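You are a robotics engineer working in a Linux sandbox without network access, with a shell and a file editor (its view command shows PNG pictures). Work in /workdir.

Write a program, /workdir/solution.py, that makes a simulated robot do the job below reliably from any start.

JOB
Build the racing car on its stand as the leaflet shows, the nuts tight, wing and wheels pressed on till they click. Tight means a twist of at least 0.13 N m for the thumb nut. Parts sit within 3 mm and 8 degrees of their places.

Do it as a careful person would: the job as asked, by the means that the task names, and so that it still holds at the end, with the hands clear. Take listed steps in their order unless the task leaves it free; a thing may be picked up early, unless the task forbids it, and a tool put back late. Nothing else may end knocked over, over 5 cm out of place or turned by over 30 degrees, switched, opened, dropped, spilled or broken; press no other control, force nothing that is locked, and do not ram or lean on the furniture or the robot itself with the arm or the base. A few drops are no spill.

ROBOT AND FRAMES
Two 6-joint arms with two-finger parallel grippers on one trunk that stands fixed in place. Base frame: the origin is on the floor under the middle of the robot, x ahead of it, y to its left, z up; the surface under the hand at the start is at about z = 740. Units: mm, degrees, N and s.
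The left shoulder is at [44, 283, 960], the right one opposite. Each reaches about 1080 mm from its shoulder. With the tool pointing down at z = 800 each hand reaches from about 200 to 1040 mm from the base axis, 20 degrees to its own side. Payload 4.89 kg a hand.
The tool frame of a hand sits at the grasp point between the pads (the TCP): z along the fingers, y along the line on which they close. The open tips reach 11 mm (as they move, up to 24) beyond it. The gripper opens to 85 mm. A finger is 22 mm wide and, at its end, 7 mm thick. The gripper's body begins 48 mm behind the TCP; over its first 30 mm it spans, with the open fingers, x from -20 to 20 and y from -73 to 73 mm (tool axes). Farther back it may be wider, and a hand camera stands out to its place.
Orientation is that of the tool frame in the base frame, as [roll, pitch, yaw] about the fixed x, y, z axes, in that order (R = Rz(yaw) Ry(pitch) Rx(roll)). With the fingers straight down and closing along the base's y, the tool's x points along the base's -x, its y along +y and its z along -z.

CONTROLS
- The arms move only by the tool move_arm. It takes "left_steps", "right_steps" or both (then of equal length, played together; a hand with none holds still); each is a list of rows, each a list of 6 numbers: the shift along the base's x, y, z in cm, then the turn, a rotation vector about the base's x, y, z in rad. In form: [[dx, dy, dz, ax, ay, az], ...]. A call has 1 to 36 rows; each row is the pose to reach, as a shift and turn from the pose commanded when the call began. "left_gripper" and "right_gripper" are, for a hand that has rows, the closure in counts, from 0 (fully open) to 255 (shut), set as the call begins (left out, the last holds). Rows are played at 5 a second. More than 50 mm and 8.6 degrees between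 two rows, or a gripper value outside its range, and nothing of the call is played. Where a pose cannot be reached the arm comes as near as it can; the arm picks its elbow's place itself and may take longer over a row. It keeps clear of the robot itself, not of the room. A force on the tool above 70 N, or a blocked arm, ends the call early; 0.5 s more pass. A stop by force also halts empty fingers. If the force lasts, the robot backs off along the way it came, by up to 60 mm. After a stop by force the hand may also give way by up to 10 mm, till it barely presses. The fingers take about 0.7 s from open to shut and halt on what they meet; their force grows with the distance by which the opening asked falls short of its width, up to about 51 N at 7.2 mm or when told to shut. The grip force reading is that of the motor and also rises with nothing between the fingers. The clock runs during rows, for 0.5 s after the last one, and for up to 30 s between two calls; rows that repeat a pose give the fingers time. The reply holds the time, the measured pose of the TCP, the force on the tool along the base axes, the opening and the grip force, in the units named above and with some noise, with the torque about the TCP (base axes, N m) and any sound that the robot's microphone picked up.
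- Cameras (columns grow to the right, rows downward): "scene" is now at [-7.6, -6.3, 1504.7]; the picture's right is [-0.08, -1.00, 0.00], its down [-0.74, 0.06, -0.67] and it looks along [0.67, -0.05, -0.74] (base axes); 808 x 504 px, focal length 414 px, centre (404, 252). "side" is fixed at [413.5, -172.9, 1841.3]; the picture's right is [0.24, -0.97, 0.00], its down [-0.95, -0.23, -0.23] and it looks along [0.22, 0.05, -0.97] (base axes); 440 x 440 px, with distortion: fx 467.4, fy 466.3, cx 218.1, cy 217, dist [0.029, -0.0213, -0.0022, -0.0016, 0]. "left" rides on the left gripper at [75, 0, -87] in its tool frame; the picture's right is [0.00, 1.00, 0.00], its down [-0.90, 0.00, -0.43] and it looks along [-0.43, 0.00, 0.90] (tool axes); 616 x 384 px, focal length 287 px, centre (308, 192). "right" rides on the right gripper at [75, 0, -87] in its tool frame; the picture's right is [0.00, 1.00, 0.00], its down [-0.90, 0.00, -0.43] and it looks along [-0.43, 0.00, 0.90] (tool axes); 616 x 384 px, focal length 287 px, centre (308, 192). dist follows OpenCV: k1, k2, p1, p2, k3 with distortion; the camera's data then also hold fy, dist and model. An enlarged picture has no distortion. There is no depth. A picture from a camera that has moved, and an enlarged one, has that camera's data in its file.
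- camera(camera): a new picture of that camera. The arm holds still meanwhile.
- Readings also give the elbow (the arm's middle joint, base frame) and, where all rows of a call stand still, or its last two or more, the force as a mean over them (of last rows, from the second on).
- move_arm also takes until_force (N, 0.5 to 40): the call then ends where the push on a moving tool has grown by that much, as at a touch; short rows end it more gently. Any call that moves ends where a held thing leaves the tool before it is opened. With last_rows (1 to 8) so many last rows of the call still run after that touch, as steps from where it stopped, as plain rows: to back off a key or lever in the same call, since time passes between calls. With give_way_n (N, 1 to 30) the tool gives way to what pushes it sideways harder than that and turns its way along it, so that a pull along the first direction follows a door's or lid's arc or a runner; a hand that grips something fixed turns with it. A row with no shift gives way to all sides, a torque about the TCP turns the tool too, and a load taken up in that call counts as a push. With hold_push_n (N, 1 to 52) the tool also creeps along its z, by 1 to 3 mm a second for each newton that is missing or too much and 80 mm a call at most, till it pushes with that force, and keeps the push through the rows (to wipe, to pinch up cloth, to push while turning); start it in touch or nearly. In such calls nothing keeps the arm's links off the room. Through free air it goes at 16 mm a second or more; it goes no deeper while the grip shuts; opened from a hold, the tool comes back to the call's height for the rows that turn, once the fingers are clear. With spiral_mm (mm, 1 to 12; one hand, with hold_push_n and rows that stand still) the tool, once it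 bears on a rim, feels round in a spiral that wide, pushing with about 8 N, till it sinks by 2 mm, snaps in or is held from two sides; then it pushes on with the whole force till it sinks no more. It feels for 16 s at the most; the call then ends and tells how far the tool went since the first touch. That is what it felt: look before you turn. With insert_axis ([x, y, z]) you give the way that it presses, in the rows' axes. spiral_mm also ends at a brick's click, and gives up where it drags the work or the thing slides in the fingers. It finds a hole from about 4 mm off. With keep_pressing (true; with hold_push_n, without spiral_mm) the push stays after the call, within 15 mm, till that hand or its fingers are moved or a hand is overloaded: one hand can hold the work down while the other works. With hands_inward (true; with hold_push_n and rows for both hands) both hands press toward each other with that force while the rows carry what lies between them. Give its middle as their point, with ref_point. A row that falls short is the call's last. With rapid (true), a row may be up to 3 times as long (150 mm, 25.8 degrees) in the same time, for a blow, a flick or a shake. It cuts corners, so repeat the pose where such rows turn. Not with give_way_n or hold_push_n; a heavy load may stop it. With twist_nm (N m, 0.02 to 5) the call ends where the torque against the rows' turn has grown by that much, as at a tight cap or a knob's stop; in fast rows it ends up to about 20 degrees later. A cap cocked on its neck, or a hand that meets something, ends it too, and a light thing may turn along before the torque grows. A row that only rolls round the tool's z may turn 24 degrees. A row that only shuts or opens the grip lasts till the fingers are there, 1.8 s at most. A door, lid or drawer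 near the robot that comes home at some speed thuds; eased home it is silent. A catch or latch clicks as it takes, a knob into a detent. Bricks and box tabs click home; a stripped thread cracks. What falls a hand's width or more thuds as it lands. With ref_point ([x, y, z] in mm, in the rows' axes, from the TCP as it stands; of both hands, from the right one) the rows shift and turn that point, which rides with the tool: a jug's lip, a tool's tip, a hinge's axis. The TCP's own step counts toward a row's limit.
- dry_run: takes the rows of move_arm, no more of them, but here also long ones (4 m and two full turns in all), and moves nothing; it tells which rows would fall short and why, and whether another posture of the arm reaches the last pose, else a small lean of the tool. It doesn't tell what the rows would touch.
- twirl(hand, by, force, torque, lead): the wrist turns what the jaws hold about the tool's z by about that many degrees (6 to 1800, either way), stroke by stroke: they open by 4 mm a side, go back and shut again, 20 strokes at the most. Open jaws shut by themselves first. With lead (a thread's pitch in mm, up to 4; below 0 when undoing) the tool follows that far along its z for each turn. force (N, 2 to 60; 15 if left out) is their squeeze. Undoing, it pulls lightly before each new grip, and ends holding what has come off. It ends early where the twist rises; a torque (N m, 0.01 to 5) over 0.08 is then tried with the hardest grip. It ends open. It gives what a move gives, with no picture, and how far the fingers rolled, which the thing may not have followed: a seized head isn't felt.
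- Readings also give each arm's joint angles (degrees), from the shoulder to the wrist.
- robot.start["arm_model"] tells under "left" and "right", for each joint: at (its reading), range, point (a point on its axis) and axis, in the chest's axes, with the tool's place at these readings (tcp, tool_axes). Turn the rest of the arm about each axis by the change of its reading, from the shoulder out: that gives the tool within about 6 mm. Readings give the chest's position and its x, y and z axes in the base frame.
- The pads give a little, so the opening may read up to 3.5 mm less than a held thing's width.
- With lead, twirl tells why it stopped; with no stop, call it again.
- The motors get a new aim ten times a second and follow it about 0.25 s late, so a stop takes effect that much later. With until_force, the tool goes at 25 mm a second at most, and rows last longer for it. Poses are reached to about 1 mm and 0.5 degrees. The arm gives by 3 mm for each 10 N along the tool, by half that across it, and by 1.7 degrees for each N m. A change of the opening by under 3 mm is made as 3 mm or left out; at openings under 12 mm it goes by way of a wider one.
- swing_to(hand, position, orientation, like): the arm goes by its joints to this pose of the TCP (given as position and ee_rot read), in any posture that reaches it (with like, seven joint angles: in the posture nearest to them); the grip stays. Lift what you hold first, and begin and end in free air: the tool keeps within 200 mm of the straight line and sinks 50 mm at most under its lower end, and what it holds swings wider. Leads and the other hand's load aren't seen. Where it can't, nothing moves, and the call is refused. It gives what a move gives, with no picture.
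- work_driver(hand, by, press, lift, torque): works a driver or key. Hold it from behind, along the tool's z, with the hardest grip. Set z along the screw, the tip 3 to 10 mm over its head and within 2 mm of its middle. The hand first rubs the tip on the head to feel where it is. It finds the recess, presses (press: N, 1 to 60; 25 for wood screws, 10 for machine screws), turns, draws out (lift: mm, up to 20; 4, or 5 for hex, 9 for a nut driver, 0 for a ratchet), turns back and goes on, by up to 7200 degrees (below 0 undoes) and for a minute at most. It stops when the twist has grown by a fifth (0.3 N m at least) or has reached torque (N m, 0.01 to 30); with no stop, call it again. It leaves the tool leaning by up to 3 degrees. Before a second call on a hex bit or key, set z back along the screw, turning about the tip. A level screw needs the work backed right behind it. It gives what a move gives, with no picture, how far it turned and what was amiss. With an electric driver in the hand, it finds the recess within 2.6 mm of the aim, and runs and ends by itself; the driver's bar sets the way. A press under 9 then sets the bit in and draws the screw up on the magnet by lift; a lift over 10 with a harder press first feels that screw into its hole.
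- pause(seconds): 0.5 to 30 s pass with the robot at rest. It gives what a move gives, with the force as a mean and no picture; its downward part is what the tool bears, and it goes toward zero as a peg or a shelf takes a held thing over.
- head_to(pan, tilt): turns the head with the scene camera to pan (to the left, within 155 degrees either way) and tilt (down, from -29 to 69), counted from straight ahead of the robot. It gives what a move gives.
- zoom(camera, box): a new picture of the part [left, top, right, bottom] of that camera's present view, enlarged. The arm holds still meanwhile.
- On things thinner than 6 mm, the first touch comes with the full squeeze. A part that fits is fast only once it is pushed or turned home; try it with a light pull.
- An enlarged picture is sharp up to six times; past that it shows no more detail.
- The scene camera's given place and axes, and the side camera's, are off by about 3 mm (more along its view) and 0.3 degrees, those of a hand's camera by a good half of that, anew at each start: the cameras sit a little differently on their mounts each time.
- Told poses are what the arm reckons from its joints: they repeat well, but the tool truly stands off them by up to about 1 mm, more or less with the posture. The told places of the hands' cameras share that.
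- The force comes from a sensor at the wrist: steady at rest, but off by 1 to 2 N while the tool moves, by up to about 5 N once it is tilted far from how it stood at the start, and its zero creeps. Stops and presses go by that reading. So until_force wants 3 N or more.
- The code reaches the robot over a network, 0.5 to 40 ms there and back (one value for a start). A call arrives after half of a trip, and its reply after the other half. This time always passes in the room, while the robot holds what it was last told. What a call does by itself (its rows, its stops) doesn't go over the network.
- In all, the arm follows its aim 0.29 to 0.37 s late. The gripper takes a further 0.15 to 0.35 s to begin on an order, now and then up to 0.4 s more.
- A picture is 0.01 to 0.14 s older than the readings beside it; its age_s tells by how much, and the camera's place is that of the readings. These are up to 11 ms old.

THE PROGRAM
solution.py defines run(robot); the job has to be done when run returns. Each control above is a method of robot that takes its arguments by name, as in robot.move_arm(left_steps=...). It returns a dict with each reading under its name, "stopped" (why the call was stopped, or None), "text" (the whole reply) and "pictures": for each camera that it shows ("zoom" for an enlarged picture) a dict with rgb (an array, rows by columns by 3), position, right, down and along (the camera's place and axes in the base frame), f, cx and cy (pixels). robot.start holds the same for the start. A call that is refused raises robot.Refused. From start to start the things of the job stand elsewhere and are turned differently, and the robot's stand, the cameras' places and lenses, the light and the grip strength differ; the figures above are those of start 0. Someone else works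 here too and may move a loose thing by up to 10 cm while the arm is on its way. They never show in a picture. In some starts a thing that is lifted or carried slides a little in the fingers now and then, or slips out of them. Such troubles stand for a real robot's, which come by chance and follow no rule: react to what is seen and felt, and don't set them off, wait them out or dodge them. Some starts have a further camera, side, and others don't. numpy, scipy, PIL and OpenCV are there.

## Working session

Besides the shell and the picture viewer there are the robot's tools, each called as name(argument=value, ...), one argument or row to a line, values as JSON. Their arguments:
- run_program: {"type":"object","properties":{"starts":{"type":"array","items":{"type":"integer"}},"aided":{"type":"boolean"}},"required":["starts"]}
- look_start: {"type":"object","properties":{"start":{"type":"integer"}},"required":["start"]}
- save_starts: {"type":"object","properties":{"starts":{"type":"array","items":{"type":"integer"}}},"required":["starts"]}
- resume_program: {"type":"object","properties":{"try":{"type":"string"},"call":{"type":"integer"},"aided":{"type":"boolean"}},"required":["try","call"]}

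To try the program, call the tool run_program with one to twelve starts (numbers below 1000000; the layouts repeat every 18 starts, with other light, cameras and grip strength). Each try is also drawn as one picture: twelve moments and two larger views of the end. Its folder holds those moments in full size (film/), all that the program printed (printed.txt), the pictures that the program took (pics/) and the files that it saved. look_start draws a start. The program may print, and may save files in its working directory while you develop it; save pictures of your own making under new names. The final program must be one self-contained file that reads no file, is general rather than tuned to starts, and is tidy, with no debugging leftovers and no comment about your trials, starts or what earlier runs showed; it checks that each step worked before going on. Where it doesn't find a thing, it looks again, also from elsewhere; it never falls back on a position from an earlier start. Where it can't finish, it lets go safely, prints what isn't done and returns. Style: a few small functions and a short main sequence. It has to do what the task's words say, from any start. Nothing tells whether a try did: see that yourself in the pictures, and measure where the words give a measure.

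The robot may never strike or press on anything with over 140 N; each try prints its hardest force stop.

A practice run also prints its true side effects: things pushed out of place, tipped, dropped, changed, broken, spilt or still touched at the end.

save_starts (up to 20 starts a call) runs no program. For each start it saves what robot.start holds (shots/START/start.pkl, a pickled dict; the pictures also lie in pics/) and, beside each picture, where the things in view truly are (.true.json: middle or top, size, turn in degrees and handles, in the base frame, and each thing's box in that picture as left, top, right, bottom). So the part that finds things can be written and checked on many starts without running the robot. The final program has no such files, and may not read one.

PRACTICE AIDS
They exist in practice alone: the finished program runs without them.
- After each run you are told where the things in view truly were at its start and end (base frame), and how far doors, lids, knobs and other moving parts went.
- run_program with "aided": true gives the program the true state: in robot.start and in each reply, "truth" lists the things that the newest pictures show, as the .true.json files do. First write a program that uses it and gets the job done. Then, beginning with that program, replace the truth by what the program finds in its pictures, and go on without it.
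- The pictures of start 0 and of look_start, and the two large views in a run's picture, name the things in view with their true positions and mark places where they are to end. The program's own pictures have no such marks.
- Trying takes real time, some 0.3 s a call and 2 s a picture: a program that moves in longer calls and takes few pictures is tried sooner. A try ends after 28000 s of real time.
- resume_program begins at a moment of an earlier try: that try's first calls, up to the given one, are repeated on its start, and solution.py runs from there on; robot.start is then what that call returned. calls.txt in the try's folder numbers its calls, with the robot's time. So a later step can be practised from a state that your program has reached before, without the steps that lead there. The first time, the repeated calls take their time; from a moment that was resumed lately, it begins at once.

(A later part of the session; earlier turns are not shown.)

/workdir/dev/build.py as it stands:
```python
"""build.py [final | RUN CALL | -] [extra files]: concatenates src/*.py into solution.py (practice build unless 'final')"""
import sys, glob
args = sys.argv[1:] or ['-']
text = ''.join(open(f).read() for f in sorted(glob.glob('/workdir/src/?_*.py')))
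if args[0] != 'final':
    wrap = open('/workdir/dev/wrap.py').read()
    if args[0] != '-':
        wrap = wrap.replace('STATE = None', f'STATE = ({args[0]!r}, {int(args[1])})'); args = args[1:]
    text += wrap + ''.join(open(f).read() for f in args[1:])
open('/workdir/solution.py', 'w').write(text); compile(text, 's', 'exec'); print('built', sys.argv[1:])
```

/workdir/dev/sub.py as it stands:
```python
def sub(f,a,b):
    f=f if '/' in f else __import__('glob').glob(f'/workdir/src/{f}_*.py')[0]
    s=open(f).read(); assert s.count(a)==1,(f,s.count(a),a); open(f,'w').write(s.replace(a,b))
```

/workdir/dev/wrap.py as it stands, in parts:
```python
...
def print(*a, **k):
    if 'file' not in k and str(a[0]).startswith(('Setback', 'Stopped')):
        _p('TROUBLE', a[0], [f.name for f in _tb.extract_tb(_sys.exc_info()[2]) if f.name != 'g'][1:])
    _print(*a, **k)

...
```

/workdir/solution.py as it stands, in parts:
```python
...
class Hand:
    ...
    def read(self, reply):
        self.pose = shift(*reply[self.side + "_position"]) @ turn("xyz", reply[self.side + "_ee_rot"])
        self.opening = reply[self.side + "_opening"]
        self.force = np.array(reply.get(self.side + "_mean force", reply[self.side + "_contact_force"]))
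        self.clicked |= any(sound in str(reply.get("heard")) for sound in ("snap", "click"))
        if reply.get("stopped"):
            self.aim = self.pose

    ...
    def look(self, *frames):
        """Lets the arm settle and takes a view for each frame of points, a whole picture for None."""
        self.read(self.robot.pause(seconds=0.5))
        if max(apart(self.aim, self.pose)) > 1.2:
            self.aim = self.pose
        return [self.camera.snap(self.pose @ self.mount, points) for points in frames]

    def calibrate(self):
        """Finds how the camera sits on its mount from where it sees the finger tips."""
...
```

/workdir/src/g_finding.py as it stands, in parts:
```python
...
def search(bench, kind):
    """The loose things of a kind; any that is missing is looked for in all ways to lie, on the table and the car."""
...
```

run_program(
  starts=[130,131,132,133,134,143],
)

```text
start 130: the program ran to its end; ended at 1419 s after 659 calls; force stops 0; side effects: none; picture: runs/068_start130/film.png
truly, at the start (base frame, mm): car battery middle [867.0, 178.0, 751.0], turned 83.0 degrees; finned controller middle [781.0, -102.0, 751.0], turned -162.0 degrees; steering servo middle [652.0, -87.0, 757.0], turned -113.0 degrees; car motor middle [732.0, -82.0, 753.0], turned -97.0 degrees; battery strap middle [684.0, 187.0, 747.0], turned 114.0 degrees; front bumper middle [534.0, 150.0, 748.0], turned -33.0 degrees; aerial tube middle [755.0, -222.0, 808.0], turned -128.0 degrees; racing wheel middle [658.0, 347.0, 776.0], turned 0.0 degrees; racing wheel middle [657.0, 279.0, 776.0], turned 180.0 degrees; racing wheel middle [742.0, 347.0, 776.0], turned 0.0 degrees; racing wheel middle [741.0, 279.0, 776.0], turned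 180.0 degrees; thumb nut middle [823.0, -236.0, 746.0], turned -101.0 degrees; thumb nut middle [474.0, -216.0, 746.0], turned 57.0 degrees; rear wing middle [904.0, -32.0, 750.0], turned -95.0 degrees; wheel board middle [699.0, 313.0, 746.0], turned -90.0 degrees; propeller duct middle [695.0, -342.0, 754.0], turned -90.0 degrees
truly, at the end (base frame, mm): car battery middle [752.0, 84.0, 794.0], turned 91.0 degrees; finned controller middle [795.0, 36.0, 794.0], turned -89.0 degrees; small receiver middle [755.0, 35.0, 792.0], turned -89.0 degrees; steering servo middle [707.0, 34.0, 800.0], turned -90.0 degrees; car motor middle [836.0, 61.0, 798.0], turned -90.0 degrees; battery strap middle [752.0, 84.0, 812.0], turned 91.0 degrees; front bumper middle [638.0, 58.0, 791.0], turned -89.0 degrees; aerial tube middle [836.0, 24.0, 843.0], turned -121.0 degrees; racing wheel middle [865.0, 130.0, 796.0], turned -179.0 degrees; racing wheel middle [667.0, -10.0, 796.0], turned -179.0 degrees; racing wheel middle [665.0, 128.0, 796.0], turned 1.0 degrees; racing wheel middle [867.0, -8.0, 796.0], turned -179.0 degrees; thumb nut middle [811.0, 85.0, 815.0], turned -103.0 degrees; thumb nut middle [693.0, 83.0, 815.0], turned 64.0 degrees; rear wing middle [896.0, 62.0, 840.0], turned -89.0 degrees; brown mailer right front ear middle [598.0, 699.0, 741.0], turned to -0.0 degrees (shut 90.0, open 0.0)
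truly, parts that move: brown mailer right front ear turns from 90 (shut) to 0 (open) degrees: -0 at the start, -0 to -0 on the way, -0 at the end
The car is built.

start 131: the program ran to its end; ended at 1565 s after 818 calls; force stops 0; side effects: none; picture: runs/068_start131/film.png
truly, at the start (base frame, mm): car battery middle [838.0, 288.0, 751.0], turned 166.0 degrees; finned controller middle [618.0, -190.0, 751.0], turned -141.0 degrees; small receiver middle [474.0, -239.0, 749.0], turned -66.0 degrees; steering servo middle [551.0, -291.0, 757.0], turned 96.0 degrees; car motor middle [617.0, -125.0, 753.0], turned 138.0 degrees; battery strap middle [676.0, 310.0, 747.0], turned -75.0 degrees; front bumper middle [605.0, 80.0, 748.0], turned -177.0 degrees; aerial tube middle [701.0, -280.0, 808.0], turned -94.0 degrees; racing wheel middle [480.0, 274.0, 776.0], turned -17.0 degrees; racing wheel middle [460.0, 209.0, 776.0], turned 163.0 degrees; racing wheel middle [561.0, 249.0, 776.0], turned -17.0 degrees; racing wheel middle [541.0, 184.0, 776.0], turned 163.0 degrees; thumb nut middle [780.0, -47.0, 746.0], turned -168.0 degrees; thumb nut middle [407.0, -107.0, 746.0], turned -42.0 degrees; rear wing middle [701.0, -180.0, 750.0], turned 99.0 degrees; aerial block middle [701.0, -280.0, 751.0], turned -94.0 degrees
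truly, at the end (base frame, mm): car battery middle [653.0, 34.0, 794.0], turned 91.0 degrees; finned controller middle [695.0, -14.0, 794.0], turned -89.0 degrees; small receiver middle [656.0, -15.0, 792.0], turned -89.0 degrees; steering servo middle [609.0, -16.0, 800.0], turned -89.0 degrees; car motor middle [737.0, 11.0, 798.0], turned 91.0 degrees; battery strap middle [653.0, 35.0, 812.0], turned -89.0 degrees; front bumper middle [540.0, 9.0, 791.0], turned 91.0 degrees; aerial tube middle [736.0, -26.0, 843.0], turned -74.0 degrees; racing wheel middle [766.0, 81.0, 796.0], turned 1.0 degrees; racing wheel middle [568.0, -60.0, 796.0], turned -179.0 degrees; racing wheel middle [566.0, 78.0, 796.0], turned -179.0 degrees; racing wheel middle [768.0, -57.0, 796.0], turned -179.0 degrees; thumb nut middle [594.0, 33.0, 815.0], turned -171.0 degrees; thumb nut middle [712.0, 35.0, 815.0], turned -57.0 degrees; rear wing middle [797.0, 12.0, 840.0], turned -89.0 degrees; brown mailer right front ear middle [498.0, 649.0, 741.0], turned to -0.0 degrees (shut 90.0, open 0.0)
truly, parts that move: brown mailer right front ear turns from 90 (shut) to 0 (open) degrees: -0 at the start, -0 to -0 on the way, -0 at the end
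The car is built.

start 132: the program ran to its end; ended at 1562 s after 756 calls; force stops 0; side effects: none; picture: runs/068_start132/film.png
truly, at the start (base frame, mm): car battery middle [923.0, 290.0, 751.0], turned 144.0 degrees; finned controller middle [518.0, -209.0, 751.0], turned -124.0 degrees; small receiver middle [614.0, -204.0, 749.0], turned 103.0 degrees; steering servo middle [718.0, -152.0, 757.0], turned -115.0 degrees; car motor middle [767.0, 35.0, 753.0], turned 42.0 degrees; battery strap middle [793.0, 219.0, 747.0], turned 150.0 degrees; front bumper middle [613.0, -134.0, 748.0], turned -153.0 degrees; aerial tube middle [782.0, -338.0, 808.0], turned -93.0 degrees; racing wheel middle [531.0, 193.0, 776.0], turned -4.0 degrees; racing wheel middle [527.0, 125.0, 776.0], turned 176.0 degrees; racing wheel middle [615.0, 188.0, 776.0], turned -4.0 degrees; racing wheel middle [611.0, 120.0, 776.0], turned 176.0 degrees; thumb nut middle [671.0, -34.0, 746.0], turned 174.0 degrees; thumb nut middle [999.0, -289.0, 746.0], turned 115.0 degrees; rear wing middle [803.0, -242.0, 750.0], turned 89.0 degrees; wheel board middle [570.0, 157.0, 746.0], turned -94.0 degrees
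truly, at the end (base frame, mm): car battery middle [753.0, -16.0, 794.0], turned 90.0 degrees; finned controller middle [795.0, -65.0, 794.0], turned -90.0 degrees; small receiver middle [755.0, -65.0, 792.0], turned -90.0 degrees; steering servo middle [708.0, -65.0, 800.0], turned -90.0 degrees; car motor middle [837.0, -40.0, 797.0], turned 90.0 degrees; battery strap middle [753.0, -16.0, 812.0], turned 90.0 degrees; front bumper middle [640.0, -41.0, 791.0], turned -90.0 degrees; aerial tube middle [836.0, -77.0, 843.0], turned -74.0 degrees; racing wheel middle [867.0, 29.0, 796.0], turned 180.0 degrees; racing wheel middle [667.0, -109.0, 796.0], turned 180.0 degrees; racing wheel middle [667.0, 28.0, 796.0], turned 7.0 degrees; racing wheel middle [867.0, -109.0, 796.0], turned -180.0 degrees; thumb nut middle [694.0, -17.0, 815.0], turned 164.0 degrees; thumb nut middle [812.0, -16.0, 815.0], turned 120.0 degrees; rear wing middle [897.0, -40.0, 841.0], turned -89.0 degrees; brown mailer right front ear middle [598.0, 599.0, 741.0], turned to -0.0 degrees (shut 90.0, open 0.0)
truly, parts that move: brown mailer right front ear turns from 90 (shut) to 0 (open) degrees: -0 at the start, -0 to -0 on the way, -0 at the end; brown mailer front wall turns from 90 (shut) to 0 (open) degrees: 0 at the start, 0 to 0 on the way, 0 at the end; brown mailer right lid wing turns from 90 (shut) to 0 (open) degrees: 0 at the start, 0 to 0 on the way, 0 at the end
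The car is built.

start 133: the program ran to its end; ended at 1264 s after 607 calls; force stops 0; side effects: none; picture: runs/068_start133/film.png
truly, at the start (base frame, mm): car battery middle [623.0, 29.0, 751.0], turned -1.0 degrees; finned controller middle [748.0, -11.0, 751.0], turned 79.0 degrees; small receiver middle [692.0, -245.0, 749.0], turned -70.0 degrees; steering servo middle [623.0, -190.0, 757.0], turned -117.0 degrees; car motor middle [788.0, 48.0, 753.0], turned 155.0 degrees; battery strap middle [668.0, 240.0, 747.0], turned -179.0 degrees; front bumper middle [513.0, -70.0, 748.0], turned -16.0 degrees; aerial tube middle [624.0, -375.0, 808.0], turned -103.0 degrees; racing wheel middle [403.0, 89.0, 776.0], turned 25.0 degrees; racing wheel middle [432.0, 28.0, 776.0], turned -155.0 degrees; racing wheel middle [479.0, 125.0, 776.0], turned 25.0 degrees; racing wheel middle [508.0, 64.0, 776.0], turned -155.0 degrees; thumb nut middle [646.0, -298.0, 746.0], turned -85.0 degrees; thumb nut middle [524.0, -220.0, 746.0], turned 127.0 degrees; rear wing middle [781.0, -258.0, 750.0], turned -108.0 degrees; wheel board middle [455.0, 76.0, 746.0], turned -65.0 degrees
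truly, at the end (base frame, mm): car battery middle [653.0, -66.0, 794.0], turned 90.0 degrees; finned controller middle [695.0, -115.0, 794.0], turned 90.0 degrees; small receiver middle [655.0, -115.0, 792.0], turned -90.0 degrees; steering servo middle [608.0, -114.0, 800.0], turned -91.0 degrees; car motor middle [737.0, -90.0, 798.0], turned 89.0 degrees; battery strap middle [654.0, -65.0, 812.0], turned -90.0 degrees; front bumper middle [539.0, -89.0, 791.0], turned 90.0 degrees; aerial tube middle [735.0, -127.0, 843.0], turned -83.0 degrees; racing wheel middle [567.0, -21.0, 796.0], turned 4.0 degrees; racing wheel middle [766.0, -160.0, 796.0], turned 180.0 degrees; racing wheel middle [767.0, -22.0, 796.0], turned 0.0 degrees; racing wheel middle [566.0, -158.0, 796.0], turned 180.0 degrees; thumb nut middle [712.0, -66.0, 815.0], turned -40.0 degrees; thumb nut middle [594.0, -66.0, 815.0], turned 128.0 degrees; rear wing middle [797.0, -91.0, 840.0], turned -90.0 degrees; brown mailer right front ear middle [498.0, 549.0, 741.0], turned to -0.0 degrees (shut 90.0, open 0.0)
truly, parts that move: brown mailer right front ear turns from 90 (shut) to 0 (open) degrees: -0 at the start, -0 to -0 on the way, -0 at the end
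Setback: the thumb nut slipped out of the fingers.
The car is built.

start 134: the program ran to its end; ended at 1268 s after 600 calls; force stops 0; side effects: none; picture: runs/068_start134/film.png
truly, at the start (base frame, mm): car battery middle [731.0, 342.0, 751.0], turned -8.0 degrees; finned controller middle [692.0, 237.0, 751.0], turned -126.0 degrees; small receiver middle [647.0, 32.0, 749.0], turned -89.0 degrees; steering servo middle [390.0, 123.0, 757.0], turned -82.0 degrees; car motor middle [564.0, -14.0, 753.0], turned -169.0 degrees; battery strap middle [823.0, 406.0, 747.0], turned 12.0 degrees; front bumper middle [480.0, 39.0, 748.0], turned -100.0 degrees; aerial tube middle [676.0, -78.0, 808.0], turned -125.0 degrees; racing wheel middle [474.0, 278.0, 776.0], turned 26.0 degrees; racing wheel middle [504.0, 217.0, 776.0], turned -154.0 degrees; racing wheel middle [550.0, 315.0, 776.0], turned 26.0 degrees; racing wheel middle [580.0, 253.0, 776.0], turned -154.0 degrees; thumb nut middle [526.0, 33.0, 746.0], turned 115.0 degrees; thumb nut middle [550.0, -99.0, 746.0], turned 109.0 degrees; rear wing middle [748.0, -172.0, 750.0], turned 87.0 degrees; car chassis middle [614.0, 110.0, 811.0], turned -90.0 degrees
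truly, at the end (base frame, mm): car battery middle [604.0, 134.0, 794.0], turned -90.0 degrees; finned controller middle [645.0, 85.0, 794.0], turned -90.0 degrees; small receiver middle [605.0, 85.0, 792.0], turned -90.0 degrees; steering servo middle [558.0, 86.0, 800.0], turned -90.0 degrees; car motor middle [687.0, 110.0, 798.0], turned -91.0 degrees; battery strap middle [604.0, 134.0, 812.0], turned 90.0 degrees; front bumper middle [490.0, 111.0, 791.0], turned -90.0 degrees; aerial tube middle [686.0, 73.0, 843.0], turned -122.0 degrees; racing wheel middle [517.0, 180.0, 796.0], turned 0.0 degrees; racing wheel middle [717.0, 41.0, 796.0], turned 180.0 degrees; racing wheel middle [717.0, 179.0, 796.0], turned 0.0 degrees; racing wheel middle [517.0, 42.0, 796.0], turned 180.0 degrees; thumb nut middle [662.0, 134.0, 815.0], turned -18.0 degrees; thumb nut middle [544.0, 135.0, 815.0], turned 129.0 degrees; rear wing middle [747.0, 110.0, 840.0], turned -90.0 degrees; propeller duct middle [545.0, -408.0, 754.0], turned -90.0 degrees
The car is built.

start 143: the program ran to its end; ended at 1418 s after 660 calls; force stops 0; side effects: none; picture: runs/068_start143/film.png
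truly, at the start (base frame, mm): car battery middle [769.0, 220.0, 751.0], turned 96.0 degrees; finned controller middle [463.0, -422.0, 751.0], turned 76.0 degrees; small receiver middle [541.0, -31.0, 749.0], turned -160.0 degrees; steering servo middle [492.0, -269.0, 757.0], turned -175.0 degrees; car motor middle [774.0, 68.0, 753.0], turned -127.0 degrees; battery strap middle [820.0, 154.0, 747.0], turned 79.0 degrees; front bumper middle [410.0, -110.0, 748.0], turned 99.0 degrees; aerial tube middle [631.0, -319.0, 808.0], turned -125.0 degrees; racing wheel middle [497.0, 154.0, 776.0], turned 26.0 degrees; racing wheel middle [526.0, 93.0, 776.0], turned -154.0 degrees; racing wheel middle [572.0, 190.0, 776.0], turned 26.0 degrees; racing wheel middle [602.0, 129.0, 776.0], turned -154.0 degrees; thumb nut middle [560.0, -128.0, 746.0], turned -165.0 degrees; thumb nut middle [767.0, -33.0, 746.0], turned -9.0 degrees; rear wing middle [723.0, -166.0, 750.0], turned 4.0 degrees; mended receiver middle [640.0, 366.0, 752.0], turned -86.0 degrees
truly, at the end (base frame, mm): car battery middle [654.0, -66.0, 794.0], turned 90.0 degrees; finned controller middle [696.0, -115.0, 794.0], turned 90.0 degrees; small receiver middle [655.0, -115.0, 792.0], turned -90.0 degrees; steering servo middle [608.0, -115.0, 800.0], turned -90.0 degrees; car motor middle [737.0, -90.0, 798.0], turned -91.0 degrees; battery strap middle [653.0, -66.0, 812.0], turned 90.0 degrees; front bumper middle [540.0, -90.0, 791.0], turned 90.0 degrees; aerial tube middle [737.0, -127.0, 843.0], turned -97.0 degrees; racing wheel middle [568.0, -21.0, 796.0], turned 0.0 degrees; racing wheel middle [767.0, -159.0, 796.0], turned 180.0 degrees; racing wheel middle [768.0, -22.0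, 796.0], turned 0.0 degrees; racing wheel middle [567.0, -159.0, 796.0], turned 180.0 degrees; thumb nut middle [713.0, -66.0, 815.0], turned 127.0 degrees; thumb nut middle [595.0, -66.0, 815.0], turned 54.0 degrees; rear wing middle [797.0, -90.0, 840.0], turned -91.0 degrees; brown mailer right front ear middle [498.0, 549.0, 741.0], turned to -0.0 degrees (shut 90.0, open 0.0)
truly, parts that move: brown mailer right front ear turns from 90 (shut) to 0 (open) degrees: -0 at the start, -0 to -0 on the way, -0 at the end
The car is built.
```

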